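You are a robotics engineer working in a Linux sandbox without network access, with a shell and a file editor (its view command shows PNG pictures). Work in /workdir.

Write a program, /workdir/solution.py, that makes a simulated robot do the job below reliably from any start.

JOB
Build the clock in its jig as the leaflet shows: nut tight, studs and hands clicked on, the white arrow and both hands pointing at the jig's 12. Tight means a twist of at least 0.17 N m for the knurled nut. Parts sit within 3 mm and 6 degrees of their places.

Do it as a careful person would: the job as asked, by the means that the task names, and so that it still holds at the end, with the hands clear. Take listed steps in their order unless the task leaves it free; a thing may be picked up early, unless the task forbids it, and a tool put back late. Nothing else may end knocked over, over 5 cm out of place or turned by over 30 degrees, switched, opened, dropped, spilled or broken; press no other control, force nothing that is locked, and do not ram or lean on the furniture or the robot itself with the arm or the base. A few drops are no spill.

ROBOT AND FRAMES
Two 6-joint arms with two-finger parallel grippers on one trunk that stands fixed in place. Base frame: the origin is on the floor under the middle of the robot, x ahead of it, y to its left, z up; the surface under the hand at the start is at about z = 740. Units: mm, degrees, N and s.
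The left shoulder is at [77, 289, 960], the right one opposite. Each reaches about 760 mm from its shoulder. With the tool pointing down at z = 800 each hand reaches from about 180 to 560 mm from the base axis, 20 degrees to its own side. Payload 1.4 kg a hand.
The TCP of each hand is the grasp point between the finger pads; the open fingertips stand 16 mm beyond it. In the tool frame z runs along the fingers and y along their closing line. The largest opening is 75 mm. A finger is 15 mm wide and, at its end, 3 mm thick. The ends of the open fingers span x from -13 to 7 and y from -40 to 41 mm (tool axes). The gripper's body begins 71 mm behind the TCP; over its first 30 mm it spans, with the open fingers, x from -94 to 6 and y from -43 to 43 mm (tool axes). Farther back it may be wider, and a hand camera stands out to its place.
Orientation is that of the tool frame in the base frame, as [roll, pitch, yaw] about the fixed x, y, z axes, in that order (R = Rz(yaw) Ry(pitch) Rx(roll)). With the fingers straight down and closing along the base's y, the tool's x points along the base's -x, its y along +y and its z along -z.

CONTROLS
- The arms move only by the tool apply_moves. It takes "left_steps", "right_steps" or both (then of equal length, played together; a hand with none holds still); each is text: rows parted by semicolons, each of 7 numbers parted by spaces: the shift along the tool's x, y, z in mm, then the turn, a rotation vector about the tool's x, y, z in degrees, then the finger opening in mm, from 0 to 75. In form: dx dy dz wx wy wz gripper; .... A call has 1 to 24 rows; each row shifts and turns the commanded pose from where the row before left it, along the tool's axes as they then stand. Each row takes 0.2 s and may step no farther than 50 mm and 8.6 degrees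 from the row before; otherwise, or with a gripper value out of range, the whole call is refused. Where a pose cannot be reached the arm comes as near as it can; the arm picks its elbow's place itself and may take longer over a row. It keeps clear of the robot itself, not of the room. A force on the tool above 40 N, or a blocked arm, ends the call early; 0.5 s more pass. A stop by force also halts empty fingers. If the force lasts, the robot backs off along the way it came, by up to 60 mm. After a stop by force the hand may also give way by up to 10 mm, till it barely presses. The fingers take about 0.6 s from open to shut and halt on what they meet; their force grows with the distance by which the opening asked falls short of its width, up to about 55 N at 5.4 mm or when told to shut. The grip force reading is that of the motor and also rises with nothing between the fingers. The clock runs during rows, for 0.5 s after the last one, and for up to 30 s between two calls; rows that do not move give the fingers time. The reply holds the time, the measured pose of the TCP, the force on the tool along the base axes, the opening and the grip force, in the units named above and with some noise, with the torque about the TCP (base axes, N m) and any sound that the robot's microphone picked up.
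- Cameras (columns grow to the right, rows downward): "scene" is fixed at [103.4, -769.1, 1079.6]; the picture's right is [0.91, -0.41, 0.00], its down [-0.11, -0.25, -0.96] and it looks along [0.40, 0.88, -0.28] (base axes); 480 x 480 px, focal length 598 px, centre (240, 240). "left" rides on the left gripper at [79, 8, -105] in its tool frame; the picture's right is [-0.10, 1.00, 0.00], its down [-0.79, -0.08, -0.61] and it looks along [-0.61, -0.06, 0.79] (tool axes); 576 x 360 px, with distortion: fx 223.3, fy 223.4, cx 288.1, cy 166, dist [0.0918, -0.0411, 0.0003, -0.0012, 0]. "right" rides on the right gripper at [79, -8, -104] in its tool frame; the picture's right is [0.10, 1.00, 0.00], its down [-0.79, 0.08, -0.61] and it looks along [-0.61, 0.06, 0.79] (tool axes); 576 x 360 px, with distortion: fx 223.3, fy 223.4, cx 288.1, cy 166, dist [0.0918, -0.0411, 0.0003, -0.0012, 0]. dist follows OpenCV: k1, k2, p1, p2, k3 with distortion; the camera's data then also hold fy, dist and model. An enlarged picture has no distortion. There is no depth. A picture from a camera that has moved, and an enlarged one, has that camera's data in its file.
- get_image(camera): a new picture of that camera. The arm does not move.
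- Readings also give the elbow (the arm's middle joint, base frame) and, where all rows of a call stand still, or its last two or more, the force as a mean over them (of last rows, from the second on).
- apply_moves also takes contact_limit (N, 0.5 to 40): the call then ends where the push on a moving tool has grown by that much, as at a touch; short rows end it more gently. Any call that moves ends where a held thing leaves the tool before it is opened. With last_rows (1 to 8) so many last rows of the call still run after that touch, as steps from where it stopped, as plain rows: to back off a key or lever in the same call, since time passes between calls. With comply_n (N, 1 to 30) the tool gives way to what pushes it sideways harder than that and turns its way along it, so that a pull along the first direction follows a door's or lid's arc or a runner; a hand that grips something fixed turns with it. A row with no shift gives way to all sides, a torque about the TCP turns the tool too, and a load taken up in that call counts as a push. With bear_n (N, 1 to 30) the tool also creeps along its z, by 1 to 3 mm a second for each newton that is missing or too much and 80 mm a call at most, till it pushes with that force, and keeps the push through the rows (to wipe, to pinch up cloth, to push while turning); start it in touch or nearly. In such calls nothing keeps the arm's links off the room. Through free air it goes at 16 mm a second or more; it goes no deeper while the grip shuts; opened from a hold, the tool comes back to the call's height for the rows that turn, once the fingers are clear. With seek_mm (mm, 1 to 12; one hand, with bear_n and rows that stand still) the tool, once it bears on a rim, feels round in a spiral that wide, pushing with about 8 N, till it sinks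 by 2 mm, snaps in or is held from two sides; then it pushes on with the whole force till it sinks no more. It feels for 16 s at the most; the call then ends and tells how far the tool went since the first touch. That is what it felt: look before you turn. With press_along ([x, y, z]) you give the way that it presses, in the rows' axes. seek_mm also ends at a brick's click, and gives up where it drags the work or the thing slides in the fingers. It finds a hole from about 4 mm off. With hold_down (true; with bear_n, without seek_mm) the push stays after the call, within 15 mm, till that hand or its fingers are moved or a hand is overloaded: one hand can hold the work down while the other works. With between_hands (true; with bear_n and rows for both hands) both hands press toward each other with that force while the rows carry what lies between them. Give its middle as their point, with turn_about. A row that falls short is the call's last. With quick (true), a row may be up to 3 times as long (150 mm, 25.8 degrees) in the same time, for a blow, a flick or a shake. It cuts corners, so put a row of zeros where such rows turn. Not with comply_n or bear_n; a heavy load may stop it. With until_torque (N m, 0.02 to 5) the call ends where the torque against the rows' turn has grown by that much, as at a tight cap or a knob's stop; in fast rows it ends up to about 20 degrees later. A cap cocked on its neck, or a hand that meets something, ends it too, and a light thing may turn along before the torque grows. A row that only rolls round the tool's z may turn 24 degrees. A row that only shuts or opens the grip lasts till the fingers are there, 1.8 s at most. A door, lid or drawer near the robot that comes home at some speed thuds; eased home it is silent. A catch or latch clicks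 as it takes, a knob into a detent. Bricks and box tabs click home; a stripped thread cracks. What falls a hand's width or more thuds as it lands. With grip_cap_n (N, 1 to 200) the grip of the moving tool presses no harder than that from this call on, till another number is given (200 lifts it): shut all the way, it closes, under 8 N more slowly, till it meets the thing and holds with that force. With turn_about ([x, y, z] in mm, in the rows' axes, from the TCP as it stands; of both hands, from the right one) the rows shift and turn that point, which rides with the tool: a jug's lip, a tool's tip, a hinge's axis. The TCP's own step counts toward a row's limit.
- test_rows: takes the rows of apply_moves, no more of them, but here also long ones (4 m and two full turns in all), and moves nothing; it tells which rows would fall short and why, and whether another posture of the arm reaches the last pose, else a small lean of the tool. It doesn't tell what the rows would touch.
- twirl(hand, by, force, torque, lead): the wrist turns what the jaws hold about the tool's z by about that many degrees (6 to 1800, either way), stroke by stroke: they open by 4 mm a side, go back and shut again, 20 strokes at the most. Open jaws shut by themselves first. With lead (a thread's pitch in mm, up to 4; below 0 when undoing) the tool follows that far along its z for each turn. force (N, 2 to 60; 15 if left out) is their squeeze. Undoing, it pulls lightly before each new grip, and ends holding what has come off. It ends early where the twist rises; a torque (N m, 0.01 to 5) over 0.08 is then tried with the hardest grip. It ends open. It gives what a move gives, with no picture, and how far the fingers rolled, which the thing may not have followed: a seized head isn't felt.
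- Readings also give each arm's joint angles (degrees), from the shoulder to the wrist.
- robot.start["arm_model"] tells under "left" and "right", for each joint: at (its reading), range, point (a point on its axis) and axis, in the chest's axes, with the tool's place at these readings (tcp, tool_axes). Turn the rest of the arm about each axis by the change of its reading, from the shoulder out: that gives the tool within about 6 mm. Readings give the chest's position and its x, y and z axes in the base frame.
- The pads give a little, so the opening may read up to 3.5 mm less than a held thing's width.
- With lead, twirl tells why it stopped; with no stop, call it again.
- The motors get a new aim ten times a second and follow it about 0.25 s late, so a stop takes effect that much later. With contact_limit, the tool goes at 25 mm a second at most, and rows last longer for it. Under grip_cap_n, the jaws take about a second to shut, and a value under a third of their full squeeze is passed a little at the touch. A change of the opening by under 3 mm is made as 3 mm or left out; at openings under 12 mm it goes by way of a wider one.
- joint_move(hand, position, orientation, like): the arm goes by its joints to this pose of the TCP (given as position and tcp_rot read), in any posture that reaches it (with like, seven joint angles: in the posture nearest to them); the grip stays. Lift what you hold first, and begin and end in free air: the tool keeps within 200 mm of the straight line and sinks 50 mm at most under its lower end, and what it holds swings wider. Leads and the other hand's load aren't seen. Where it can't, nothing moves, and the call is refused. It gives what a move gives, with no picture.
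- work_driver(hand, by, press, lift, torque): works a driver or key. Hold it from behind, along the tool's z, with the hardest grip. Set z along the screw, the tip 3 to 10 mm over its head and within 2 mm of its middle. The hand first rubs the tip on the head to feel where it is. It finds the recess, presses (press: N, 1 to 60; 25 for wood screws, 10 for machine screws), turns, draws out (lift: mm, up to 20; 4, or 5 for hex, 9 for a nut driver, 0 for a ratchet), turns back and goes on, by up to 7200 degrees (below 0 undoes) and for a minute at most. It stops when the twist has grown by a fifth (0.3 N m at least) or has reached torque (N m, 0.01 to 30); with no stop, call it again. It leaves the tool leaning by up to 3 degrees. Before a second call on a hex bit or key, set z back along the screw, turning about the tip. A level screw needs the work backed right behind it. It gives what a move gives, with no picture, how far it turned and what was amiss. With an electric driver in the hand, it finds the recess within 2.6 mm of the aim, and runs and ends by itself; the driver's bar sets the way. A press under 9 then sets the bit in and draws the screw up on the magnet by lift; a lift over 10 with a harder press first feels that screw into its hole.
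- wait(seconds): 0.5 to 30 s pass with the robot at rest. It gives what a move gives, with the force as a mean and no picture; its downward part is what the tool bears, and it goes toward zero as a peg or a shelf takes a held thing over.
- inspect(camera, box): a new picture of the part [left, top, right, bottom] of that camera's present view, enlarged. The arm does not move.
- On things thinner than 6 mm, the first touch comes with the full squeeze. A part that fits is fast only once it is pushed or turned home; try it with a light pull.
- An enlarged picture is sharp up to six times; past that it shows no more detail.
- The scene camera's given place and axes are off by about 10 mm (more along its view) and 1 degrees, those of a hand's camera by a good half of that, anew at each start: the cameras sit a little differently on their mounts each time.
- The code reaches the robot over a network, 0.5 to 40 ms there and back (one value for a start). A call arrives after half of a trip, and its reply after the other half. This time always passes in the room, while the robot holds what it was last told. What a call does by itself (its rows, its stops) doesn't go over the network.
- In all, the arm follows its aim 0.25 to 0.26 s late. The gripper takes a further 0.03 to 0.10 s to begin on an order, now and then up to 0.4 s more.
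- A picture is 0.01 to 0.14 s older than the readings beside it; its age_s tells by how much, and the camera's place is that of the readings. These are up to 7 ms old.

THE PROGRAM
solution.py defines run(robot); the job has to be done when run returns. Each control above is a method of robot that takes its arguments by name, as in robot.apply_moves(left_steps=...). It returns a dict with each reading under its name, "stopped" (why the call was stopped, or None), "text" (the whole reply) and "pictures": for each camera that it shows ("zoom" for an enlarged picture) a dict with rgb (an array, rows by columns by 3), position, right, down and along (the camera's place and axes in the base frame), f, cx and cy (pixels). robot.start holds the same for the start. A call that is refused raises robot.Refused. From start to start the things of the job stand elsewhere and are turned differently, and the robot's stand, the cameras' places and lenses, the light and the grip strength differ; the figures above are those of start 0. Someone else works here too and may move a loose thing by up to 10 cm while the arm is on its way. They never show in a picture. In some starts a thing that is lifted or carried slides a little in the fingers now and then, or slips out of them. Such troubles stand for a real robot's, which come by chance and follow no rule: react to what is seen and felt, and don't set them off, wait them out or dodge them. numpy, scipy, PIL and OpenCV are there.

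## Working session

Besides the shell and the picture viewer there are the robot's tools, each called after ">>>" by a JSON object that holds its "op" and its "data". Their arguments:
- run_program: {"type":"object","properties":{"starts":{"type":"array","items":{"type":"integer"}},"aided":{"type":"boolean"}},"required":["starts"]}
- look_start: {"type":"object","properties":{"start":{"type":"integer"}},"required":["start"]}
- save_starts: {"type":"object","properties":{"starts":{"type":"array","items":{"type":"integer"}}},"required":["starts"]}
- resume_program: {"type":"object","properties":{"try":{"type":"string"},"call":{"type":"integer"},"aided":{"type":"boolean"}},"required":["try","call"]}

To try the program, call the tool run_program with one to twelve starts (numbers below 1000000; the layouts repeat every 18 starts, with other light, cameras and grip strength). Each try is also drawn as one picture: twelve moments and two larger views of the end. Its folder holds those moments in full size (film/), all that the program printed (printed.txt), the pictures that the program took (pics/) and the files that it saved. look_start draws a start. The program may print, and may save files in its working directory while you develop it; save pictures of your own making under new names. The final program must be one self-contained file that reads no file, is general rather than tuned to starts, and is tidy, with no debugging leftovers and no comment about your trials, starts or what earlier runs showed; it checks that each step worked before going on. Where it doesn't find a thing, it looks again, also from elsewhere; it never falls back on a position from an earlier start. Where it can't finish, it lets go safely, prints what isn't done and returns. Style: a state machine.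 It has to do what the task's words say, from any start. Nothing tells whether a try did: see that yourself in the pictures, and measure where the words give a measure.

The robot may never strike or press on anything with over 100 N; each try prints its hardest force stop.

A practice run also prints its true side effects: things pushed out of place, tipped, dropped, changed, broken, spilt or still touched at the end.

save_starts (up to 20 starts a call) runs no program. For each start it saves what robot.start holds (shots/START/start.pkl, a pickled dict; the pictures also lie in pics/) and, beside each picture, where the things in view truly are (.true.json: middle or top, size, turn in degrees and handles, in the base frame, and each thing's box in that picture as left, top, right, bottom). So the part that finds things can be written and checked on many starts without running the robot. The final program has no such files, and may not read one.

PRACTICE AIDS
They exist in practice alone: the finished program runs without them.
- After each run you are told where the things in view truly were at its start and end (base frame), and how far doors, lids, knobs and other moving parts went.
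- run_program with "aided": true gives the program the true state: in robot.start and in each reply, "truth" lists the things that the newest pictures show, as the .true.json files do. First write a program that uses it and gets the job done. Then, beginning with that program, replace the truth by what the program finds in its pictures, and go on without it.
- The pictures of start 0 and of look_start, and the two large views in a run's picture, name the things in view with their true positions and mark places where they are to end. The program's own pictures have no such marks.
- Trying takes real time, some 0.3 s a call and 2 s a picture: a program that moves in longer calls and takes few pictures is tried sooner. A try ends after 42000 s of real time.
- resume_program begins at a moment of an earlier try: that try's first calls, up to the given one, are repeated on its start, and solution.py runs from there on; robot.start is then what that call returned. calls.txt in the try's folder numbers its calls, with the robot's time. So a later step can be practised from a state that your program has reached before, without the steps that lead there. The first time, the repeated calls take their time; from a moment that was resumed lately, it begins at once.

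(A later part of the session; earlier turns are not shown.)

```bash
cd /workdir && cat src/grip.py; grep -n -i "heard" runs/072_start83/log.txt | head -20
```

```text
# ---------------------------------------------------------------- taking and leaving a part

SIDES = (0, 60, -60)         # from where a part is looked for that does not show


class Lost(Trouble):
    """The part is no longer between the fingers."""


class Grip:
    """One arm's hold on one part, from picking it up to letting it go."""

    def __init__(self, cell, part, grasp):
        self.cell, self.arm, self.part, self.kind = cell, grasp.arm, part, part.kind
        self.planned = self.taken = self.held = inverse(grasp.pose) @ grasp.rest.pose
        self.askew, self.snaps, self.place = abs(self.planned[1, 2]) > 0.1, cell.snaps(), None

    def snapped(self):
        return self.cell.snaps() > self.snaps

    def look(self, guess, radius, spread, slide, turns=(SAME,)):
        """Finds the part near the guess; spread and turns go by its z and by the fingers' closing line as y."""
        twist = rz(bearing((inverse(guess) @ self.arm.pose())[:, 1]) - 90)
        shape = squashed_gasket(self.arm.gap, twist) if self.kind is GASKETS else self.kind.shape
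        view = self.cell.look(self.arm, shape, guess, radius + 6, self.part)
        guesses = [guess @ twist @ turn @ inverse(twist) for turn in turns]
        return locate(view, shape, guesses, radius, spread, 3, slide, guess @ twist)

    def holding(self, give=4):
        return -give - 4 * self.askew < self.arm.gap - self.kind.width < 2 + 6 * self.askew

    def watch(self, radius=6):
        """Sees how the part sits between the fingers."""
        arm, kind = self.arm, self.kind
        if not self.holding():
            raise Lost(f'the {kind.name} is not between the fingers')
        guess = arm.pose() @ (self.taken if radius > 3 else self.held)
        spread = [2, 0.4, 2, 0.5, 3, 8 if kind.pointed else 0.1]
        yaws = (0, -5, 5, -10, 10, -15, 15) if kind.pointed else (0,)
        match = self.look(guess, radius, spread, arm.camera(), map(rz, yaws))
        if radius > 3 and match.score < 0.55 and not kind.pointed:
            swung = self.look(guess, radius, spread, arm.camera(), map(ry, range(-90, 91, 10)))
            match = swung if swung.score > match.score + 0.15 else match
        if match.score > 0.4 * kind.plain and match.seen > 0.15:
            self.held = inverse(arm.pose()) @ match.pose
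        self.part.pose = arm.pose() @ self.held

    def follow(self, pose, radius):
        """Sees where the part lies now, and shifts the pose of the tool along with it."""
        match = self.look(self.part.pose, radius, [radius / 2, radius / 2, 1.3, 0.3, 0.3, 1], SAME)
        if match.seen < 0.3:
            return pose
        if match.score < 0.4 * self.kind.plain or match.weakest < 0.15:
            raise Trouble(f'the {self.kind.name} has moved')
        moved = shift(*at(match.pose) - at(self.part.pose))
        self.part.pose = moved @ self.part.pose
        return moved @ pose

    def pick(self):
        arm, part, kind = self.arm, self.part, self.kind
        pose = part.pose @ inverse(self.planned)
        to_floor = abs(lowest(pose, TIP) - lowest(part.pose, kind.shape.corners)) < 1
        if to_floor and kind.low > 0 and apart(at(arm.arc_over(pose, 6)), at(pose)) > 4.5:
            pose, to_floor = raised(pose, 1), False
        arm.set_opening(kind.opening)
        self.cell.go(arm, over(pose))
        arm.reach(over(pose, 22), tries=1)
        pose = self.follow(pose, 8)
        for _ in range(3):
            arm.reach(arm.arc_over(pose, 6 * to_floor), 1.5, 3 if to_floor else 1.5, 6)
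            before, pose = pose, self.follow(pose, 4)
            if np.linalg.norm(at(pose) - at(before)) < 2:
                break
        if to_floor:
            arm.lower(pose[2, 3] - 3)
        arm.shut(kind.squeeze)
        if not self.holding(2.4 if kind in STUDS else 4):
            raise Lost(f'the fingers missed the {kind.name}')
        self.held = self.taken = shift(*(at(inverse(arm.pose()) @ part.pose) - at(self.planned)) * [1, 0, 1]) @ self.planned
        arm.load = part
        arm.glide(over(pose), 7)
        part.pose = arm.pose() @ self.held

    def placing(self, grasp, place):
        """The tool's pose that puts the part, as it is now held, to this place: upright if the arm allows."""
        swing = to_step(self.planned @ inverse(self.held))
        for share in (1, 0.75) if self.kind.pointed and grasp.rest.base else (1, 0.6, 0.3, 0):
            if grasp.rest.base and abs(swing[4]) > 25:
                break
            pose = grasp.pose @ from_step(share * swing)
            pose = shift(*apply(place, self.kind.foot) - apply(pose @ self.held, self.kind.foot)) @ pose
            sunk = lowest(place, self.kind.body) - min(lowest(pose @ self.held, self.kind.body), lowest(pose, TIP))
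            pose = raised(pose, 0 if grasp.rest.base else sunk)
            if share == 0 or all(self.cell.free(self.arm, raised(pose, height), self.arm.gap, 0)
                                 for height in (2.5, self.kind.entry + 12)):
                return pose
        raise Trouble(f'the {self.kind.name} has turned too far between the fingers')

    def lay(self, grasp):
        """Sets the part down on a flat top."""
        self.cell.go(self.arm, over(grasp.pose))
        self.watch()
        pose = self.placing(grasp, grasp.rest.pose)
        self.arm.reach(self.arm.arc_over(pose, 8), 2, 3, 2)
        self.arm.lower(pose[2, 3] - 2)

    def work_in(self, goal):
        """Wiggles the part down as far as it goes, unless it stands on the tip of the shaft; tells whether it is on."""
        arm, kind, before = self.arm, self.kind, np.inf
        height = arm.pose()[2, 3] - goal[2, 3]
        if kind.slides and height > kind.entry - 2.5:
            return False
        while height < before - 2.5:
            before = height
            arm.settle(raised(goal, max(height - 8, -3)), swings=6)
            if arm.pose()[2, 3] - goal[2, 3] > max(before - 2.5, kind.home - 1.5):
                arm.stir(raised(goal, before - 1), 3, 3)
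            height = arm.pose()[2, 3] - goal[2, 3]
            if kind.slides and apart(at(arm.pose()), at(goal)) > 6:
                return False
            if height < kind.home:
                return True
        return kind.slides and height < kind.entry - 5

    def seen_against(self, base):
        """The held part's pose as seen against the place that it was aimed at."""
        self.watch(2)
        return inverse(self.cell.refit(self.arm, base) @ self.place) @ self.part.pose

    def feel_in(self, goal, base):
        """Stirs a part that has landed near its hole or pin; tells whether it is then seen to be on."""
        arm, kind = self.arm, self.kind
        stirs, side = (1, 2.5) if kind in STUDS else (4, 1.2)
        for left in range(stirs, -1, -1):
            seen = self.seen_against(base)
            off = np.hypot(*apply(seen, kind.foot)[:2])
            if self.snapped() or off < min(4.5, 2 * (kind.home - seen[2, 3])):
                return self.snapped() or not kind.pointed or abs(yaw_of(seen)) < 2.5
            if off > (5 if kind in STUDS or seen[2, 3] < kind.entry - 6 else 2.3) or not left:
                return False
            arm.stir(raised(goal, max(arm.pose()[2, 3] - goal[2, 3], 3)), 2.7, side)

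    def play(self, face):
        """How far the tip of the shaft is seen to lean off the middle of the face."""
        guess = face @ shift(z=PLATE_TOP - POST_TOP - 1)
        view = self.cell.look(self.arm, SPINDLE, guess, 0, self.cell.face.mounted[0])
        match = locate(view, SPINDLE, [guess], 2.5, [1, 1, 0.5, 0.1, 0.1, 0.1])
        return shift(*at(inverse(guess) @ match.pose)[:2]) if match.score > 0.5 and match.seen > 0.15 else SAME

    def land(self, grasp, goal, place):
        """Takes aim from above the last goal and lowers the part onto its place; returns the new goal."""
        arm, kind, lead = self.arm, self.kind, 4 * self.kind.slides
        arm.reach(raised(goal, kind.entry + 11 + 3 * (kind in HANDS)), tries=1)
        self.watch()
        frame = self.cell.refit(arm, grasp.rest.base)
        self.place = self.play(frame) @ place if kind in HANDS else place
        goal = self.placing(grasp, frame @ self.place)
        arm.reach(arm.arc_over(raised(goal, kind.entry - lead), 7 + lead), 0.8, 3, 2)
        arm.lower(goal[2, 3] + kind.entry - (3 if kind is MOVEMENTS else 5 if kind in HANDS else 7))
        return goal

    def take_off(self, goal):
        pose = self.arm.pose()
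        self.arm.glide(raised(pose, max(goal[2, 3] + self.kind.entry - pose[2, 3], 0) + 8), 5)

    def touch_off(self, grasp, goal, place):
        """Stands a stud on its peg beside the hole; returns the hole's place as the camera would judge it."""
        base = grasp.rest.base
        goal = self.land(grasp, goal, shift(*-7 * unit(at(place)[:2])) @ place)
        excess = np.clip(self.seen_against(base)[2, 3] + self.kind.foot[2], -6, 6)
        ray = unit(at(self.part.pose) - at(self.arm.camera())) @ base.pose[:3, :3]
        doubt = ray * ray[2] + 0.2 * UP
        self.take_off(goal)
        return shift(*doubt * excess / doubt[2]) @ place

    def insert(self, grasp):
        """Brings the part into its hole or onto the shaft, by eye and then by feel."""
        kind, base = self.kind, grasp.rest.base
        goal, place = grasp.pose, inverse(base.pose) @ grasp.rest.pose
        self.cell.go(self.arm, raised(goal, kind.entry + 25))
        doubtful = kind in STUDS and (self.part.balked or goal[2, 0] > 0.4)     # the camera looks along the peg
        for attempt, nearer in enumerate((0, 1.5, -1.5, 0, 3, -3, 1.5, -1.5, 0)[:3 if doubtful else None]):
            if kind in STUDS and attempt == (0 if doubtful else 3):
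                place = self.touch_off(grasp, goal, place)
            aside = nearer * kind.slides * unit((inverse(base.pose) @ goal)[:2, 0])
            goal = self.land(grasp, goal, shift(*aside) @ place)
            if self.feel_in(goal, base) if kind.snaps else self.work_in(goal):
                return goal
            self.take_off(goal)
        raise Trouble(f'the {kind.name} does not find its place on the {base.name}')

    def press(self, goal, most):
        """Pushes ever harder till the part is heard to snap."""
        for force in range(7, most + 1, 4):
            if not self.snapped():
                self.arm.settle(goal, (0, 0, -force), 3)
        self.arm.glide(goal)

    def release(self):
        arm = self.arm
        arm.relax()
        if arm.load:
            self.part.pose, arm.load = arm.pose() @ self.held, None
        arm.set_opening(self.kind.opening)

    def let_go(self):
        self.release()
        self.arm.glide(over(self.arm.pose()), 7)

    def put_down(self):
        """Lets go; a part that was lifted has then come down on what lies below it."""
        part, lifted = self.part, self.arm.load
        self.let_go()
        fall = lowest(part.pose, part.shape.corners) - self.cell.support([part.middle()])[0]
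        if lifted and fall > 0:
            part.pose = raised(part.pose, -fall)

    def press_again(self, base, place):
        """Takes hold of a part that is at its place on the base, and presses it home."""
        arm, hold = self.arm, place @ inverse(self.planned)
        arm.set_opening(self.kind.opening)
        self.cell.go(arm, over(base.pose @ hold))
        arm.reach(raised(base.pose @ hold, 22), tries=1)
        goal = self.cell.refit(arm, base) @ hold
        arm.reach(raised(goal, 2))
        arm.shut(self.kind.squeeze)
        if self.holding(2.4):
            self.press(goal, 31)
        self.let_go()

    def unhook(self, goal):
        """Lifts a ring that hangs on the shoulder of the thread and lets it slide down anew."""
        arm, shoulder = self.arm, raised(goal, self.kind.entry + THREAD_TOP - PIN_TOP)
        arm.reach(raised(shoulder, -5))
        arm.set_opening(0, grip_cap_n=self.kind.squeeze)
        found = self.holding()
        if found:
            arm.settle(raised(shoulder, 6))
        self.let_go()
        return found


class Fitter:
    """Brings loose parts to their seats, one grasp at a time, and looks at the outcome of each."""

    def __init__(self, cell):
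        self.cell, self.finder, self.planner = cell, Finder(cell), Planner(cell)

    def loose(self, kind):
        return [part for part in self.finder.parts(kind) if not part.seated]

    def check_tray(self):
        cell, middle = self.cell, apply(self.cell.tray.pose, TRAY.middle)
        cell.face_toward(cell.nearer(middle), middle, 330)
        cell.refit(cell.nearer(middle), cell.tray, 15)

    def look_for(self, kind, near, most=30):
        count = len(self.loose(kind))
        self.finder.search([kind], near, lambda: len(self.loose(kind)) > count, most)

    def misfit(self, arm, part, base, place, turns=()):
        """How the part lies against its place on the base, as a step; None if no side shows it there."""
        guess = self.cell.refit(arm, base) @ place
        view = self.cell.look(arm, part.shape, guess, 12, part)
        axes = shift(*at(guess)) @ rz(bearing(at(guess) - at(view.eye)))
        spread = [1.5, 1.5, 2, 1.5, 1.5, 4] if part.kind.pointed else [0.1, 0.7, 2, 0.1, 0.1, 4]
        match = best_of(fit(view, part.shape, raised(guess, height) @ rz(yaw), spread, belief=raised(axes, height))
                        for height in (0, 2, -2, 4) for yaw in ((0, -5, 5) if part.kind.pointed else (0,)))
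        if match.score > 0.4 * part.kind.plain:
            return to_step(inverse(guess) @ match.pose)
        if not turns:
            return None
        self.cell.face_toward(arm, at(guess), 230, turns[0], 10)
        return self.misfit(arm, part, base, place, turns[1:])

    def slide_home(self, grip, base, place, goal):
        """Frees a part that hangs on the shaft; tells whether it is seen to be home."""
        for _ in range(7):
            if grip.kind.is_home(self.misfit(grip.arm, grip.part, base, place)):
                return True
            if not (grip.kind.slides and grip.unhook(goal)):
                break
        return grip.kind.is_home(self.misfit(grip.arm, grip.part, base, place, SIDES))

    def snap_home(self, grip, base, place, grasp):
        """Presses a part again till it is heard to snap, a stud from other sides too; tells whether it is home."""
        part = grip.part
        for attempt in range(4):
            if grip.snapped():
                return True
            step = self.misfit(grasp.arm, part, base, place, SIDES)
            if step is None or attempt == 3:
                break
            part.pose = base.pose @ place
            grasp = self.press_home(part, base, None if attempt and part.kind in STUDS else grasp) or grasp
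        return part.kind.is_home(step)

    def press_home(self, part, base, grasp=None):
        """Presses once more on a part in its seat, with this grasp or else a new one, which it returns."""
        for grasp in [grasp] if grasp else self.planner.route(part, [Rest(part.pose, base)])[-1:]:
            self.planner.mishaps.append(grasp.pose)
            Grip(self.cell, part, grasp).press_again(base, inverse(base.pose) @ part.pose)
        return grasp

    def seat(self, grip, leave):
        """Puts the held part into its seat, lets go, and makes sure that it is home."""
        part, base = grip.part, leave.rest.base
        place = inverse(base.pose) @ leave.rest.pose
        goal = grip.insert(leave)
        if part.kind.snaps:
            grip.press(goal, 23)
        grip.let_go()
        if self.snap_home(grip, base, place, leave) if part.kind.snaps else self.slide_home(grip, base, place, goal):
            part.pose, part.seated, part.score = base.pose @ place, True, 1.0
            base.mounted.append(part)
        part.balked = not part.seated

    def transfer(self, part, take, leave):
        """One grasp: takes the part from where it lies and leaves it at the next rest."""
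        grip = Grip(self.cell, part, take)
        try:
            grip.pick()
            if leave.rest.base is None:
                grip.lay(leave)
            elif leave.rest.base is self.cell.tray:
                grip.insert(leave)
            else:
                return self.seat(grip, leave)
        except Trouble as trouble:
            print(f'Trying again: {trouble}.')
            self.planner.mishaps += [take.pose, leave.pose] if take.arm.load else [take.pose]
            if take.arm.load and grip.holding():
                take.arm.glide(over(take.arm.pose()), 7)
                grip.lay(take)
            if isinstance(trouble, Displaced):
                raise
        grip.put_down()

    def choose(self, kind, near):
        """The most promising loose part of this kind."""
        if not self.loose(kind):
            self.look_for(kind, near)
        if not self.loose(kind):
            raise Trouble(f'no loose {kind.name} is to be seen')
        return max(self.loose(kind), key=lambda part: part.score - lean_of(part.pose) / 300)

    def next_grasp(self, part, goals):
        """Plans the next grasp, and looks closely whether the part lies as the plan takes it to."""
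        for _ in range(3):
            route, expected = self.planner.route(part, goals), part.pose
            if len(route) > 2:      # a stray part may lie where this one is to be laid down
                self.finder.search_missing(at(route[1].rest.pose), 1)
            if not self.finder.examine(route[0].arm if route else self.cell.nearer(part.middle()), part):
                return []
            if alike(part.kind, part.pose, expected):
                break
        return self.planner.route(part, goals)[:2]

    def install(self, kind, base, places):
        """Seats one part of this kind at one of the places on the base, and returns it."""
        part = self.choose(kind, at(self.cell.tray.pose))
        for _ in range(14):
            grasps = self.next_grasp(part, [Rest(base.pose @ place, base) for place in places])
            if grasps:
                self.transfer(part, *grasps)
                if part.seated:
                    return part
            else:
                part.score -= 0.5
                if part not in self.cell.things:
                    self.check_tray()
                    self.look_for(kind, part.middle(), 3)
                part = self.choose(kind, part.middle())
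        raise Trouble(f'no grasp brings the {kind.name} to its place')


def alike(kind, pose, other):
    """Whether two sightings of a part agree on how it lies."""
    return np.abs(pose - other)[:3, [0, 2] if kind.pointed else [2]].max() < 0.3
```

```bash
cd /workdir && cat src/arm.py; cat src/dev.py | head -80; cat lg.sh
```

```text
# ---------------------------------------------------------------- arms

JOINT_RANGE = np.array([[-140, -80, 30, -86, -86, -116], [140, 112, 170, 86, 86, 116]], float)
SPARE = np.array([1.5, 1.5, 6, 1.5, 1.5, 1.5])               # beyond that range, for corrections
STIFFNESS = np.radians([80, 80, 80, 15, 10, 10])            # N m for each degree off the aim
FRICTION = np.array([0.3, 1.1, 0.8, 0.75, 0.5, 0.5])        # degrees by which a joint trails its aim
DITHER = np.array([0.9, 2.4, 2.2, 2.6, 2.0, 1.8])           # a swing that frees each joint
FLEX = np.array([0, 0.04, 0.08, 0.3, 0.6, 0])               # degrees of sag for each N m
PLAY = np.array([0, 0, 0, 0.12, 0.07, 0])
STRIDE = np.array([6, 6, 6, 6, 6, 7.5])                     # degrees in a row, on the way
TUCKED = np.array([12, 92, 70, 0])                          # the middle joints of an arm that is drawn in
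SHOULDER = np.eye(6)[1]
TOOL = shift(44, 0, 166.3)
# How far a reading may be off: joint offsets, the camera's mount, the shift and lean of the foot.
ERROR_SPREAD = np.array([1, 1, 1, 3, 3, 3, 5, 5, 5, 0.6, 0.6, 0.6, 8, 8, 8, 0.6, 1])


def links(joints):
    """The frames of the six joints and of the tool, from the arm's foot."""
    a, b, c, d, e, f = joints
    steps = [rz(a), shift(20) @ ry(b), shift(z=264) @ ry(c), shift(-60, 0, 245) @ ry(d),
             shift(z=74) @ rx(e), rz(f), TOOL]
    return np.array(list(itertools.accumulate(steps, np.matmul)))


def joint_axes(frames):
    return frames[range(6), :3, [2, 1, 1, 1, 0, 2]]


def joints_for(tools, least_elbow=15):
    """The joints that bring the tool to each of these poses, or as near as the stretched arm gets."""
    x, y, z = np.moveaxis(tools[..., :3, 3] - tools[..., :3, :3] @ at(TOOL), -1, 0)
    swing = np.arctan2(y, x)
    first, second, third = np.moveaxis(tools[..., :3, :3], (-2, -1), (0, 1))
    out, across = np.cos(swing) * first + np.sin(swing) * second, np.cos(swing) * second - np.sin(swing) * first
    pitch = np.arctan2(out[2], third[2]) % (2 * np.pi)
    flange = np.cos(pitch) * out - np.sin(pitch) * third
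    ahead, above = np.hypot(x, y) - 20 - 74 * np.sin(pitch), z - 74 * np.cos(pitch)
    upper, fore, crook = 264, np.hypot(60, 245), np.arctan2(60, 245)
    bend = np.arccos(np.clip((ahead ** 2 + above ** 2 - upper ** 2 - fore ** 2) / (2 * upper * fore), -1, 1))
    bend = np.maximum(bend, np.radians(least_elbow) - crook)
    shoulder = np.arctan2(ahead, above) - np.arctan2(fore * np.sin(bend), upper + fore * np.cos(bend))
    return np.degrees(np.stack([swing, shoulder, bend + crook, pitch - shoulder - bend - crook,
                                -np.arcsin(np.clip(across[2], -1, 1)), np.arctan2(-flange[1], flange[0])], axis=-1))


def sag(joints):
    """How far the arm's own weight bends each joint beyond its motor."""
    frames = links(joints)
    places = frames[:, :3, 3]
    masses = np.array([0, 1.4, 1.0, 0.45, 1.1, 0])[:, None]
    middles = (places[:-1] + places[1:]) / 2
    middles[3:5] = places[3:5] + [[50], [70]] * frames[3:5, :3, 2]
    beyond = np.cumsum(np.c_[masses * middles, masses][::-1], axis=0)[::-1]
    levers, axes = beyond[:, :3] - beyond[:, 3:] * places[:6], joint_axes(frames)
    torques = 9.81e-3 * (levers[:, 0] * axes[:, 1] - levers[:, 1] * axes[:, 0])
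    return FLEX * torques + PLAY * np.tanh(torques / 0.05)


def room(joints):
    """Degrees left to the nearest end of a joint."""
    return np.minimum(joints - JOINT_RANGE[0], JOINT_RANGE[1] - joints).min(axis=-1)


class Arm:
    """One arm: its readings, the aim of its motors, and the errors found in its readings."""

    def __init__(self, robot, side):
        self.robot, self.side = robot, side
        self.outward = 1 if side == 'left' else -1
        self.foot = shift(60, 300 * self.outward, 960)
        self.errors, self.load, self.snaps = np.zeros(len(ERROR_SPREAD)), None, 0
        self.take(robot.start)
        self.aim, self.opening, self.bias, self.gain = self.joints, OPEN, np.zeros(6), 0.7
        self.lens = robot.start['pictures'][side]
        self.mount = inverse(self.as_read(self.joints)) @ camera_pose(self.lens)
        self.offsets = 0.01 * np.eye(6, 7)

    def take(self, reply):
        pose = shift(*reply[self.side + '_position'])
        pose[:3, :3] = Rotation.from_euler('xyz', reply[self.side + '_tcp_rot'], degrees=True).as_matrix()
        self.joints = joints_for(inverse(self.foot) @ pose)
        self.gap = reply[self.side + '_finger_gap']
        self.force = np.array(reply.get(self.side + '_mean force', reply[self.side + '_wrist_force']))
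        self.torque = np.array(reply[self.side + '_wrist_torque'])
        self.listen(reply)

    def heed(self, picture):
        """Takes the pose from a picture, less its steady offset against the readings (by least squares)."""
        tool = camera_pose(picture) @ inverse(self.mount)
        terms = np.c_[tool[:3, :3], np.eye(3)]
        self.offsets += terms.T @ np.c_[terms, at(self.as_read(self.joints)) - at(tool)]
        offset = terms @ np.linalg.solve(self.offsets[:, :6], self.offsets[:, 6])
        self.joints = joints_for(inverse(self.foot) @ shift(*offset) @ tool)

    def listen(self, reply):
        """Counts the parts that are heard to snap in, less those that pop out again."""
        self.snaps += reply.get('text', '').count('snap') - reply.get('text', '').count('pop')
        return reply

    def as_read(self, joints):
        return self.foot @ links(joints)[-1]

    def true_foot(self):
        return self.foot @ from_step([*self.errors[12:], 0])

    def true_mount(self):
        return self.mount @ from_step(self.errors[6:12])

    def pose(self, joints=None):
        """Where the tool truly is at these readings."""
        joints = self.joints if joints is None else joints
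        return self.true_foot() @ links(joints + self.errors[:6] + sag(joints))[-1]

    def camera(self, joints=None):
        return self.pose(joints) @ self.true_mount()

    def solve_roughly(self, poses):
        elbow = JOINT_RANGE[0, 2] - SPARE[2] + self.errors[2]
        return joints_for(inverse(self.true_foot()) @ poses, elbow) - self.errors[:6]

    def solve(self, pose):
        """The readings at which the tool truly has this pose."""
        joints = self.solve_roughly(pose)
        return joints - sag(joints)

    def look(self, point=None, width=None, masked=True):
        """A picture of about that many mm round the point; without a point, the whole view."""
        size = np.array(self.lens['rgb'].shape[1::-1], float)
        middle = half = size / 2
        if point is not None:
            local = apply(inverse(self.camera()), point)
            flat = local[:2] / max(local[2], 10)
            square = min(flat @ flat, 1.5)
            flat *= 1 + self.lens['dist'][0] * square + self.lens['dist'][1] * square ** 2
            half = size / 2 * np.clip(self.lens['f'] * width / max(local[2], 10) / size[1], 1 / 6, 1)
            middle = np.clip(self.lens['f'] * flat + [self.lens['cx'], self.lens['cy']], half, size - half)
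        box = [round(float(edge)) for edge in (*(middle - half), *(middle + half))]
        picture = self.listen(self.robot.inspect(camera=self.side, box=box))['pictures']['zoom']
        self.heed(picture)
        view = View(self, picture)
        if masked:
            view.cover(gripper(round(self.gap)), view.tool, 2 + view.focal / 300)
        return view

    def rows(self, path):
        """The rows that take the aim through these joints."""
        rows, start = [], self.aim
        for end in path:
            for count in itertools.count(1 + int(np.abs(end - start).max() / 8)):
                poses = [self.as_read(joints) for joints in np.linspace(start, end, count + 1)]
                steps = np.array([to_step(inverse(a) @ b) for a, b in zip(poses, poses[1:])])
                if (np.linalg.norm(steps.reshape(-1, 2, 3), axis=2) < [40, 8]).all():
                    break
            rows += [' '.join(f'{value:.4f}' for value in (*step, self.opening)) for step in steps]
            start = end
        return rows

    def trunk_room(self, joints, gap):
        own = [apply(self.as_read(joints), gripper(round(gap)).cloud), apply(self.foot @ links(joints)[3], WRIST.cloud)]
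        return TRUNK.distance(np.vstack(own)).min()

    def off_trunk(self, joints):
        """These joints, or else near ones that the robot does not refuse for coming too close to its trunk."""
        room_at = functools.partial(self.trunk_room, gap=max(self.gap, self.opening))
        for _ in range(10):
            if room_at(joints) > 5.5:
                break
            tool = links(joints)[-1]
            joints = max(joints_for(shift(2) @ tool), joints_for(raised(tool, 2)), key=room_at)
        return joints

    def send(self, path, **options):
        path = np.clip([self.off_trunk(joints) for joints in path], JOINT_RANGE[0] - SPARE, JOINT_RANGE[1] + SPARE)
        rows = self.rows(path)
        for first in range(0, len(rows), 24):
            steps = {self.side + '_steps': '; '.join(rows[first:first + 24])}
            reply = self.robot.apply_moves(**steps, **options)
            self.take(reply)
            if reply['stopped'] or 'out of reach' in reply['text']:
                self.anchor()
                raise Trouble(f"the {self.side} arm was stopped: {reply['stopped'] or 'out of reach'}")
        self.aim = np.array(path[-1])

    def anchor(self):
        """Sets the aim of the motors to where the arm is, so that it is known again."""
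        self.aim = self.joints
        pose = self.as_read(self.aim)
        angles = Rotation.from_matrix(pose[:3, :3]).as_euler('xyz', degrees=True)
        try:
            self.take(self.robot.joint_move(hand=self.side, position=at(pose).tolist(), orientation=angles.tolist()))
        except self.robot.Refused:
            pass

    def jacobian(self, joints):
        """The shift of the fingertips for each degree of each joint."""
        frames = links(joints + self.errors[:6])
        return np.radians(np.cross(joint_axes(frames), apply(frames[-1], [0, 0, 16]) - frames[:6, :3, 3]))

    def lean(self, joints, force):
        """How far the aim must lie beyond the joints for the fingertips to push with this force."""
        return np.degrees(self.jacobian(joints)) @ force / 1000 / STIFFNESS

    def swing(self, joints):
        """A swing of all joints beyond their friction that hardly moves the fingertips."""
        signs = np.array([(1, *rest) for rest in itertools.product(BOTH, repeat=5)])
        shifts = signs * (DITHER - FRICTION) @ self.jacobian(joints)
        return DITHER * signs[np.linalg.norm(shifts, axis=1).argmin()]

    def set_opening(self, opening, **options):
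        self.opening = float(np.clip(opening, 0, OPEN))
        self.send([self.aim] * 3, **options)

    def shut(self, squeeze):
        """Closes the fingers slowly till they touch, and only then squeezes."""
        for force in (7, squeeze):
            self.set_opening(0, grip_cap_n=force)

    def relax(self):
        """Stops pushing."""
        self.send([self.joints + self.bias])

    def way(self, pose, floor, tuck):
        """A path to the pose that keeps the gripper above the floor and draws the arm in by a share."""
        goal = self.solve(pose)
        path = []
        for share in np.linspace(0, 1, 2 + int(np.abs((goal - self.aim) / STRIDE).max() + 6 * tuck)):
            joints = self.aim + share * (goal - self.aim)
            joints[1:5] += tuck * np.sin(np.pi * share) * (TUCKED - joints[1:5])
            between = self.pose(joints)
            short = floor - lowest(between, gripper(OPEN).corners)
            path.append(self.solve(raised(between, short)) if short > 0 else joints)
        return path + [goal]

    def travel(self, path):
        self.send(path + path[-1:])
        self.anchor()
        self.bias, self.gain = np.zeros(6), 0.7

    def glide(self, pose, step=10):
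        """Goes along a straight line, by that many mm a row."""
        start = self.pose(self.aim - self.bias)
        whole = to_step(inverse(start) @ pose)
        shares = np.linspace(0, 1, 2 + int(np.linalg.norm(whole) / step))[1:]
        self.send([self.solve(start @ from_step(share * whole)) + self.bias for share in shares])

    def learn(self, pose):
        """Takes a share of this miss into the bias; the share shrinks as the misses average out."""
        miss = self.solve(pose) - self.joints
        self.bias = self.bias + self.gain * miss / max(1, np.abs(miss).max() / 2.5)
        self.gain = max(0.3, self.gain / (1 + self.gain))

    def settle(self, pose, force=(0, 0, 0), swings=9):
        """Goes straight to a near pose in fading swings, which leave each joint amid its friction."""
        start, goal = self.aim, self.solve(pose) + self.bias
        swing = self.swing(goal)
        goal = goal + self.lean(goal, force)
        lead = int(np.linalg.norm(to_step(inverse(self.as_read(start)) @ self.as_read(goal))) / 6)
        self.send([start + (goal - start) * min(1, (i + lead + 1) / (lead + 1))
                   + swing * (-1) ** i * min(1, 1 - i / swings) for i in range(-lead, swings + 1)])

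    def reach(self, pose, level=1.0, upright=1.5, tries=4):
        """Settles at the pose till the readings agree with it within these distances."""
        bias = self.bias
        for _ in range(tries):
            self.settle(pose)
            self.learn(pose)
            miss = apply(self.pose(), TIP[0]) - apply(pose, TIP[0])
            if np.hypot(*miss[:2]) < level and abs(miss[2]) < upright:
                return
            if blocked := np.linalg.norm(self.force) > 9:
                break
        if blocked or (tries > 2 and np.linalg.norm(miss) > 4.5):   # not friction, but something in the way
            self.bias = bias
            self.settle(pose)

    def arc_over(self, pose, height):
        """The pose that high over this one from which the shoulder alone lowers the tool into it."""
        joints = self.solve(pose)
        return self.pose(joints + SHOULDER * height / self.jacobian(joints)[1, 2])

    def lower(self, height):
        """Sinks to that height, or onto what is in the way, while all joints but the shoulder stick."""
        turn = (height - self.pose()[2, 3]) / self.jacobian(self.joints)[1, 2]
        turn += (self.joints + self.bias + FRICTION - self.aim)[1]
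        self.send([self.aim + SHOULDER * part for part in np.linspace(0, turn, 2 + int(abs(turn) / 0.5))[1:]])

    def stir(self, pose, down, side, turns=3):
        """Pushes down at the pose while a fading push goes round and round it."""
        goal = self.solve(pose) + self.bias
        swing, count = self.swing(goal), 7 * turns
        self.send([goal + self.lean(goal, apply(rz(360 / 7 * i), [side * (1 - (i / count) ** 2), 0, -down]))
                   + 0.6 * swing * (-1) ** i * (i < count) for i in range(count + 1)])


# ================================================================ DEV HARNESS (not part of the final program)
import os, pickle, sys, time, traceback
cv2.setNumThreads(1)
try:
    import ctypes, glob as _g
    for _l in _g.glob(os.path.dirname(np.__file__)+'/../numpy.libs/libscipy_openblas*'): ctypes.CDLL(_l).scipy_openblas_set_num_threads64_(1)
except Exception as e: print(e)
np.set_printoptions(precision=2, suppress=True, linewidth=200)
class Dev:
    calls=0; t=0; pics=0; f=None; robot=None; t0=time.time(); overlays=True
def say(*a):
    if Dev.f is None: Dev.f=open('log.txt','w',buffering=1)
    print('%4d %5.0f'%(Dev.calls,Dev.t),*[('%.2f'%x if isinstance(x,(float,np.floating)) else x) for x in a],file=Dev.f)
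class Spy:
    def __init__(s,robot): s.r=robot; s.start=robot.start; s.Refused=robot.Refused; Dev.robot=s
    def __getattr__(s,name):
        def call(**k):
            Dev.calls+=1; r=getattr(s.r,name)(**k); Dev.t=r.get('t',Dev.t); Dev.last=r
            if name not in('inspect','get_image'):
                extra=[l for l in r['text'].split('\n') if l.strip() and not l.startswith(('left_','right_','t:','chest')) and 'joints allow a turn' not in l and not l.startswith('stops so far')]
                if extra: say('   >>',name,' | '.join(extra)[:400])
            return r
        return call
def _names(): return {id(v):k for k,v in globals().items() if isinstance(v,Shape) or type(v).__name__=='Kind'}
def save(obj,tag=''):
    N=_names(); 
    class P(pickle.Pickler):
        def persistent_id(s,o):
            if o is Dev.robot: return 'robot'
            if isinstance(o,type) and globals().get(o.__name__) is o and o.__module__==Spy.__module__: return o.__name__
            return N.get(id(o))
    with open('ck_%d.pkl'%Dev.calls,'wb') as f: P(f).dump(obj)
    say('== checkpoint',tag,'real %.0f cpu %.0f'%(time.time()-Dev.t0,time.process_time()))
def restore(path):
    if not path.endswith('.pkl'):
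        import glob
        st=Dev.robot.start; best=[]
        for lg in glob.glob(path+'*/log.txt'):
            for l in open(lg):
                if '== checkpoint' in l and abs(float(l.split()[1])-st['t'])<12:
                    f=os.path.dirname(lg)+'/ck_%s.pkl'%l.split()[0]; c=restore(f).cell
                    best.append((sum(np.linalg.norm(at(a.as_read(a.joints))-st[a.side+'_position']) for a in c.arms),f))
        path=min(best)[1]; say('resuming',min(best))
    class U(pickle.Unpickler):
        def persistent_load(s,k): return Dev.robot if k=='robot' else globals()[k]
    if 'ck_' in path: Dev.calls=int(path.split('_')[-1][:-4])
    return U(open(path,'rb')).load()
_vinit=View.__init__
def _vi(s,arm,picture): _vinit(s,arm,picture); s.rgb=picture['rgb']; s.call=Dev.calls
View.__init__=_vi
def overlay(v,items,text='',name=''):
    im=v.rgb[:,:,::-1].copy(); im[cv2.Canny(v.clear*255,1,2)>0]=(0,160,0)
    for (sh,T),col in zip(items,itertools.cycle([(255,0,255),(0,0,255),(0,255,0)])):
        im[v.index(v.project(v.outline(sh,T)[0]))]=col
    cv2.putText(im,'%d %s'%(v.call,text),(4,350),0,.55,(0,0,255),1); os.makedirs('o',exist_ok=True)
    cv2.imwrite('o/%04d%s.jpg'%(v.call,name),im,[cv2.IMWRITE_JPEG_QUALITY,93,cv2.IMWRITE_JPEG_SAMPLING_FACTOR,cv2.IMWRITE_JPEG_SAMPLING_FACTOR_444])
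_fit,_best=fit,best_of; _of={}
def fit(view,shape,*a,**k):
    m=_fit(view,shape,*a,**k); views=[view]
    if len(_of)>300: _of.pop(next(iter(_of)))
    _of[id(m.pose)]=(views,shape,m); return m
def best_of(ms):
    m=_best(list(ms))
    if id(m.pose) in _of:
        views,shape,_=_of[id(m.pose)]; n=_names().get(id(shape),'?'); who=sys._getframe(1).f_code.co_name
        if who=='locate': who=sys._getframe(2).f_code.co_name
        say('   see',who,n,'%.2f/%.2f'%(m.score,m.seen),at(m.pose).round(1),'yaw %.1f lean %.1f'%(yaw_of(m.pose),lean_of(m.pose)))
        with open('views.pkl','ab') as f: pickle.dump((who,n,m.pose,m.score,[pack(v) for v in views]),f)
        if Dev.overlays: overlay(views[-1],[(shape,m.pose)],'%s %s %.2f'%(who,n,m.score),n)
    _of.clear(); return m

def pack(v): return dict(call=v.call,eye=v.eye,tool=v.tool,focal=v.focal,centre=v.centre,side=v.arm.side,joints=v.joints,gap=v.arm.gap,clear=cv2.imencode('.png',v.clear)[1],rgb=cv2.imencode('.jpg',v.rgb,[cv2.IMWRITE_JPEG_QUALITY,97,cv2.IMWRITE_JPEG_SAMPLING_FACTOR,cv2.IMWRITE_JPEG_SAMPLING_FACTOR_444])[1])
#!/bin/bash
# lg.sh RUN_startN [from] [to] [exclude]  : compact log between two call numbers
cd /workdir; awk -v a=${2:-0} -v b=${3:-99999} '($1+0>=a && $1+0<=b) || $1+0==0' runs/$1/log.txt | sed -e 's/  */ /g' -e 's/\[ /[/g' -e 's/ \]/]/g' -e 's/^ *\([0-9]*\) [0-9]* /\1 /' | grep -vE "${4:-zzzz}" | cut -c1-${W:-170}
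```

```bash
cd /workdir && grep -c "snap" runs/072_start*/log.txt; grep -n ">>" runs/072_start83/log.txt | cut -c1-200 | head -40; ./lg.sh 072_start83 826 1400 "reach|opening|settle|see (look|refit)|held vs" | cut -c1-170 | head -150
```

```text
runs/072_start78/log.txt:14
runs/072_start79/log.txt:14
runs/072_start80/log.txt:14
runs/072_start81/log.txt:14
runs/072_start82/log.txt:15
runs/072_start83/log.txt:0
runs/072_start84/log.txt:14
runs/072_start85/log.txt:14
runs/072_start86/log.txt:14
runs/072_start87/log.txt:14
runs/072_start88/log.txt:14
runs/072_start89/log.txt:14
324: 672  1038    >> apply_moves stopped in row 8 (left hand): the torque grew by the amount asked; the commanded pose is now the measured one
471: 971  1388    >> apply_moves stopped in row 2 (right hand): the held thing left the tool; the commanded pose is now the measured one
0 == checkpoint STATE SURVEY real 0 cpu 1
826 see view_face FACE 0.81/0.63 [392.3 163. 792.3] yaw 6.8 lean 0.2
826 == checkpoint STATE PARTS real 2058 cpu 79
832 recognise hour hand True 0.86/0.85/0.72 [371.3 -216.7 749.2] y2 l0.0
833 recognise hour hand True 0.85/0.78/0.82 [369.9 -223. 756.9] y2 l0.0
834 recognise minute hand True 0.80/0.73/1.00 [371.4 -276.2 756.9] y2 l0.0
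835 recognise quarter stud True 0.78/0.73/0.97 [307.5 -126. 757.] y0 l0.0
848 recognise hour stud True 0.71/0.59/0.91 [309. -170.3 756.7] y-79 l0.0
849 recognise hour stud True 0.72/0.57/0.94 [310.4 -214.6 757.] y-0 l0.0
863 recognise quarter stud True 0.78/0.71/1.00 [265.1 -172.2 757.] y-1 l0.0
876 recognise hour stud True 0.72/0.62/1.00 [263.8 -128.2 756.9] y-0 l0.0
877 recognise hour stud True 0.67/0.63/1.00 [266. 26.5 746.] y41 l90.0
878 recognise hour stud True 0.66/0.55/1.00 [279.8 -22.6 745.7] y-119 l90.0
879 recognise hour stud True 0.56/0.36/1.00 [255.3 -22.6 745.6] y146 l90.0
886 recognise quarter stud True 0.85/0.81/1.00 [186.6 -249.9 744.9] y-0 l0.0
902 recognise hour stud True 0.76/0.68/0.91 [267.6 -216.9 757.] y-0 l0.0
931 recognise hour stud True 0.58/0.43/1.00 [184.9 50.1 745.9] y-13 l90.0
941 recognise quarter stud True 0.83/0.78/1.00 [385.2 252.8 793.2] y0 l0.0
954 == checkpoint STATE QUARTER_STUDS real 2206 cpu 105
954 == checkpoint install quarter stud real 2206 cpu 105
954 plan quarter stud [186.6 -249.9 744.9] y-0 l0 r@[187. -250. 745.] h-30 t-20 > r@[402. 80. 788.] h147 t-20 face
959 recognise quarter stud True 0.75/0.64/1.00 [185.8 -249.6 744.7] y-1 l0.0
959 plan quarter stud [185.8 -249.6 744.7] y-1 l0 r@[186. -250. 745.] h-31 t-20 > r@[402. 80. 788.] h147 t-20 face
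959 LEG quarter stud l0 r@[186. -250. 745.] h-31 t-20 > r@[402. 80. 788.] h147 t-20 face
971 >> apply_moves stopped in row 2 (right hand): the held thing left the tool; the commanded pose is now the measured one
972 PRINT Trying again: the right arm was stopped: stopped in row 2 (right hand): the held thing left the tool; the commanded pose is now the measured one.
975 plan quarter stud [186.4 -248.8 744.5] y-1 l0 r@[186. -249. 745.] h29 t-25 > r@[402. 80. 788.] h147 t-25 face
978 recognise quarter stud True 0.64/0.50/1.00 [177.4 -241.7 747.6] y133 l90.0
978 plan True quarter stud [177.4 -241.7 747.6] y133 l90 r@[177. -242. 748.] h-17 t-20 > r@[455. -135. 757.] h-30 t-15 > l@[455. -135. 757.] h-60 t50 > l@[309. 153. 788.]
978 plan quarter stud [177.4 -241.7 747.6] y133 l90 r@[177. -242. 748.] h-17 t-20 > r@[455. -135. 757.] h-30 t-15 > l@[455. -135. 757.] h-60 t50 > l@[309. 153. 788.] h-93
981 recognise quarter stud True 0.69/0.56/1.00 [177.4 -241.8 747.4] y131 l90.0
981 plan True quarter stud [177.4 -241.8 747.4] y132 l90 r@[177. -242. 747.] h-18 t-20 > r@[455. -135. 757.] h-30 t-15 > l@[455. -135. 757.] h-60 t50 > l@[309. 153. 788.]
981 plan quarter stud [177.4 -241.8 747.4] y132 l90 r@[177. -242. 747.] h-18 t-20 > r@[455. -135. 757.] h-30 t-15 > l@[455. -135. 757.] h-60 t50 > l@[309. 153. 788.] h-93
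981 LEG quarter stud l90 r@[177. -242. 747.] h-18 t-20 > r@[455. -135. 757.] h-30 t-15 
999 LOWER 3.5 r [0.4 1. 1.5] F [-1.7 0. 2.7] gap 16.8
1002 plan quarter stud [455.9 -133.8 757.6] y120 l90 l@[456. -134. 758.] h-63 t49 > l@[263. -85. 757.] h22 t-35 tray > l@[263. -85. 757.] h-68 t10 tray > l@[476. 173. 788
1008 recognise quarter stud True 0.78/0.70/1.00 [456.1 -137.3 757.5] y-20 l94.3
1008 plan quarter stud [456.1 -137.3 757.5] y125 l90 l@[456. -137. 758.] h-58 t49 > l@[263. -85. 757.] h22 t-35 tray > l@[263. -85. 757.] h-68 t10 tray > l@[476. 173. 788
1008 LEG quarter stud l94 l@[456. -137. 758.] h-58 t49 > l@[263. -85. 757.] h22 t-35 tray
1019 LOWER 3.6 l [448.3 -123.2 765.2] F [-1.6 1.3 2.8] gap 30.4
1031 LOWER 5.8 l [-0.6 1.3 4.2] F [-0.1 0.9 2.7] gap 14.2
1033 SEEN [-0.3 1.5 5.3] 
1034 TOUCH [-0. 0. 0.2]
1039 LOWER 5.6 l [-1.2 -0.3 4.1] F [2.8 -0.4 2.5] gap 14.2
1041 SEEN [-0.7 -0. 4.9] 
1042 stir l [-0.3 1.1 -3.5] F [-2. 0.6 1.3] gap 14.5
1044 SEEN [-0. 0.5 1.3] 
1044 FELT quarter stud True
1047 plan quarter stud [261.1 -84.5 758.4] y-158 l0 l@[261. -84. 758.] h-80 t8 > l@[476. 173. 788.] h-13 t10 face
1051 recognise quarter stud True 0.72/0.65/1.00 [262.4 -83.6 756.8] y-79 l0.0
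1051 plan quarter stud [262.4 -83.6 756.8] y-79 l0 l@[262. -84. 757.] h-69 t10 > l@[476. 173. 788.] h-13 t10 face
1051 LEG quarter stud l0 l@[262. -84. 757.] h-69 t10 > l@[476. 173. 788.] h-13 t10 face
1070 LOWER 4.6 l [3.2 -0.2 3.] F [-2.2 0.4 1.2] gap 14.2
1072 SEEN [5.4 -3.9 4.7] 
1072 FELT quarter stud False
1079 LOWER 5.7 l [4.3 -0.8 4.1] F [1. 1.1 2.5] gap 14.2
1082 SEEN [7.4 -9.4 5.4] 
1082 FELT quarter stud False
1089 LOWER 6.6 l [3.4 0.5 5.] F [-0.2 0.7 3.] gap 14.2
1091 SEEN [6.2 -2.1 6.6] 
1091 FELT quarter stud False
1096 PRINT Trying again: the face is not where it was.
1102 LOWER 6.5 l [0.6 -2.4 4.5] F [-1.2 -0.5 4.7] gap 14.2
1102 PRINT QUARTER_STUDS: the face is not where it was.
1114 see discover TRAY 0.78/0.87 [265.7 -149.9 739.3] yaw 1.7 lean 0.3
1115 see discover TRAY 0.75/0.84 [265.2 -150. 739.5] yaw 1.7 lean 0.1
1120 see discover JIG 0.79/0.43 [398.7 147. 738.4] yaw 0.5 lean 0.5
1121 see discover JIG 0.75/0.38 [398. 147. 738.7] yaw 0.5 lean 0.3
1124 see view_face FACE 0.65/0.91 [395.9 160.2 787.3] yaw 14.7 lean 2.7
1125 see view_face FACE 0.55/0.61 [396. 159.9 787.7] yaw 14.6 lean 2.3
1128 see view_face FACE 0.68/0.92 [395.5 159. 788.5] yaw 14.3 lean 2.0
1129 see view_face FACE 0.59/0.59 [395.8 158.9 788.7] yaw 14.5 lean 1.8
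1129 == checkpoint STATE PARTS real 2685 cpu 121
1136 recognise hour hand True 0.82/0.78/0.90 [370.4 -222.4 749.2] y2 l0.0
1137 recognise hour hand True 0.86/0.84/1.00 [369.2 -221.6 757.] y2 l0.0
1138 recognise minute hand True 0.83/0.79/1.00 [370.7 -274.8 756.9] y2 l0.0
1155 recognise quarter stud True 0.69/0.58/1.00 [307.3 -125.3 756.5] y-2 l0.0
1163 recognise hour stud True 0.73/0.65/1.00 [308.8 -169.3 756.9] y78 l0.0
1164 recognise hour stud True 0.74/0.71/1.00 [310.1 -213.3 756.9] y-0 l0.0
1189 recognise hour stud True 0.76/0.62/1.00 [267.1 -214.6 757.] y0 l0.0
1205 recognise quarter stud True 0.74/0.65/1.00 [264.6 -171.7 756.9] y0 l0.0
1206 recognise quarter stud True 0.78/0.72/1.00 [262.2 -82.9 761.6] y93 l30.0
1216 recognise hour stud True 0.71/0.44/1.00 [263.3 -127.6 757.3] y160 l0.0
1217 recognise hour stud True 0.66/0.51/1.00 [279.8 -22.9 745.9] y-122 l90.0
1218 recognise hour stud True 0.66/0.52/1.00 [265.7 26.6 745.8] y22 l90.0
1219 recognise hour stud True 0.67/0.59/1.00 [255.1 -23.1 746.4] y141 l90.0
1220 recognise hour stud True 0.58/0.48/1.00 [184.1 50.1 746.2] y-43 l90.0
1351 recognise quarter stud True 0.82/0.74/1.00 [377.2 246.7 793.2] y0 l0.0
1355 == checkpoint STATE QUARTER_STUDS real 2943 cpu 165
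1355 == checkpoint install quarter stud real 2943 cpu 165
1355 plan quarter stud [377.2 246.7 793.2] y0 l0 l@[377. 247. 793.] h80 t10 > l@[417. 78. 788.] h-26 t10 face
1358 recognise quarter stud True 0.76/0.67/1.00 [378.2 239.7 793.4] y0 l0.0
1358 plan quarter stud [378.2 239.7 793.4] y0 l0 l@[378. 240. 793.] h80 t10 > l@[417. 78. 788.] h-26 t10 face
1358 LEG quarter stud l0 l@[378. 240. 793.] h80 t10 > l@[417. 78. 788.] h-26 t10 face
1376 PRINT Trying again: the face is not where it was.
1383 LOWER -1.1 l [-0.5 0.6 -3.1] F [-1.1 1.3 1.9] gap 14.5
1383 PRINT QUARTER_STUDS: the face is not where it was.
1391 PRINT Not done: not all quarter studs are clicked on; not all hour studs are clicked on; the hour hand is not clicked on; the minute hand is not clicked on; the fini
1391 END real 3048 cpu 168
```

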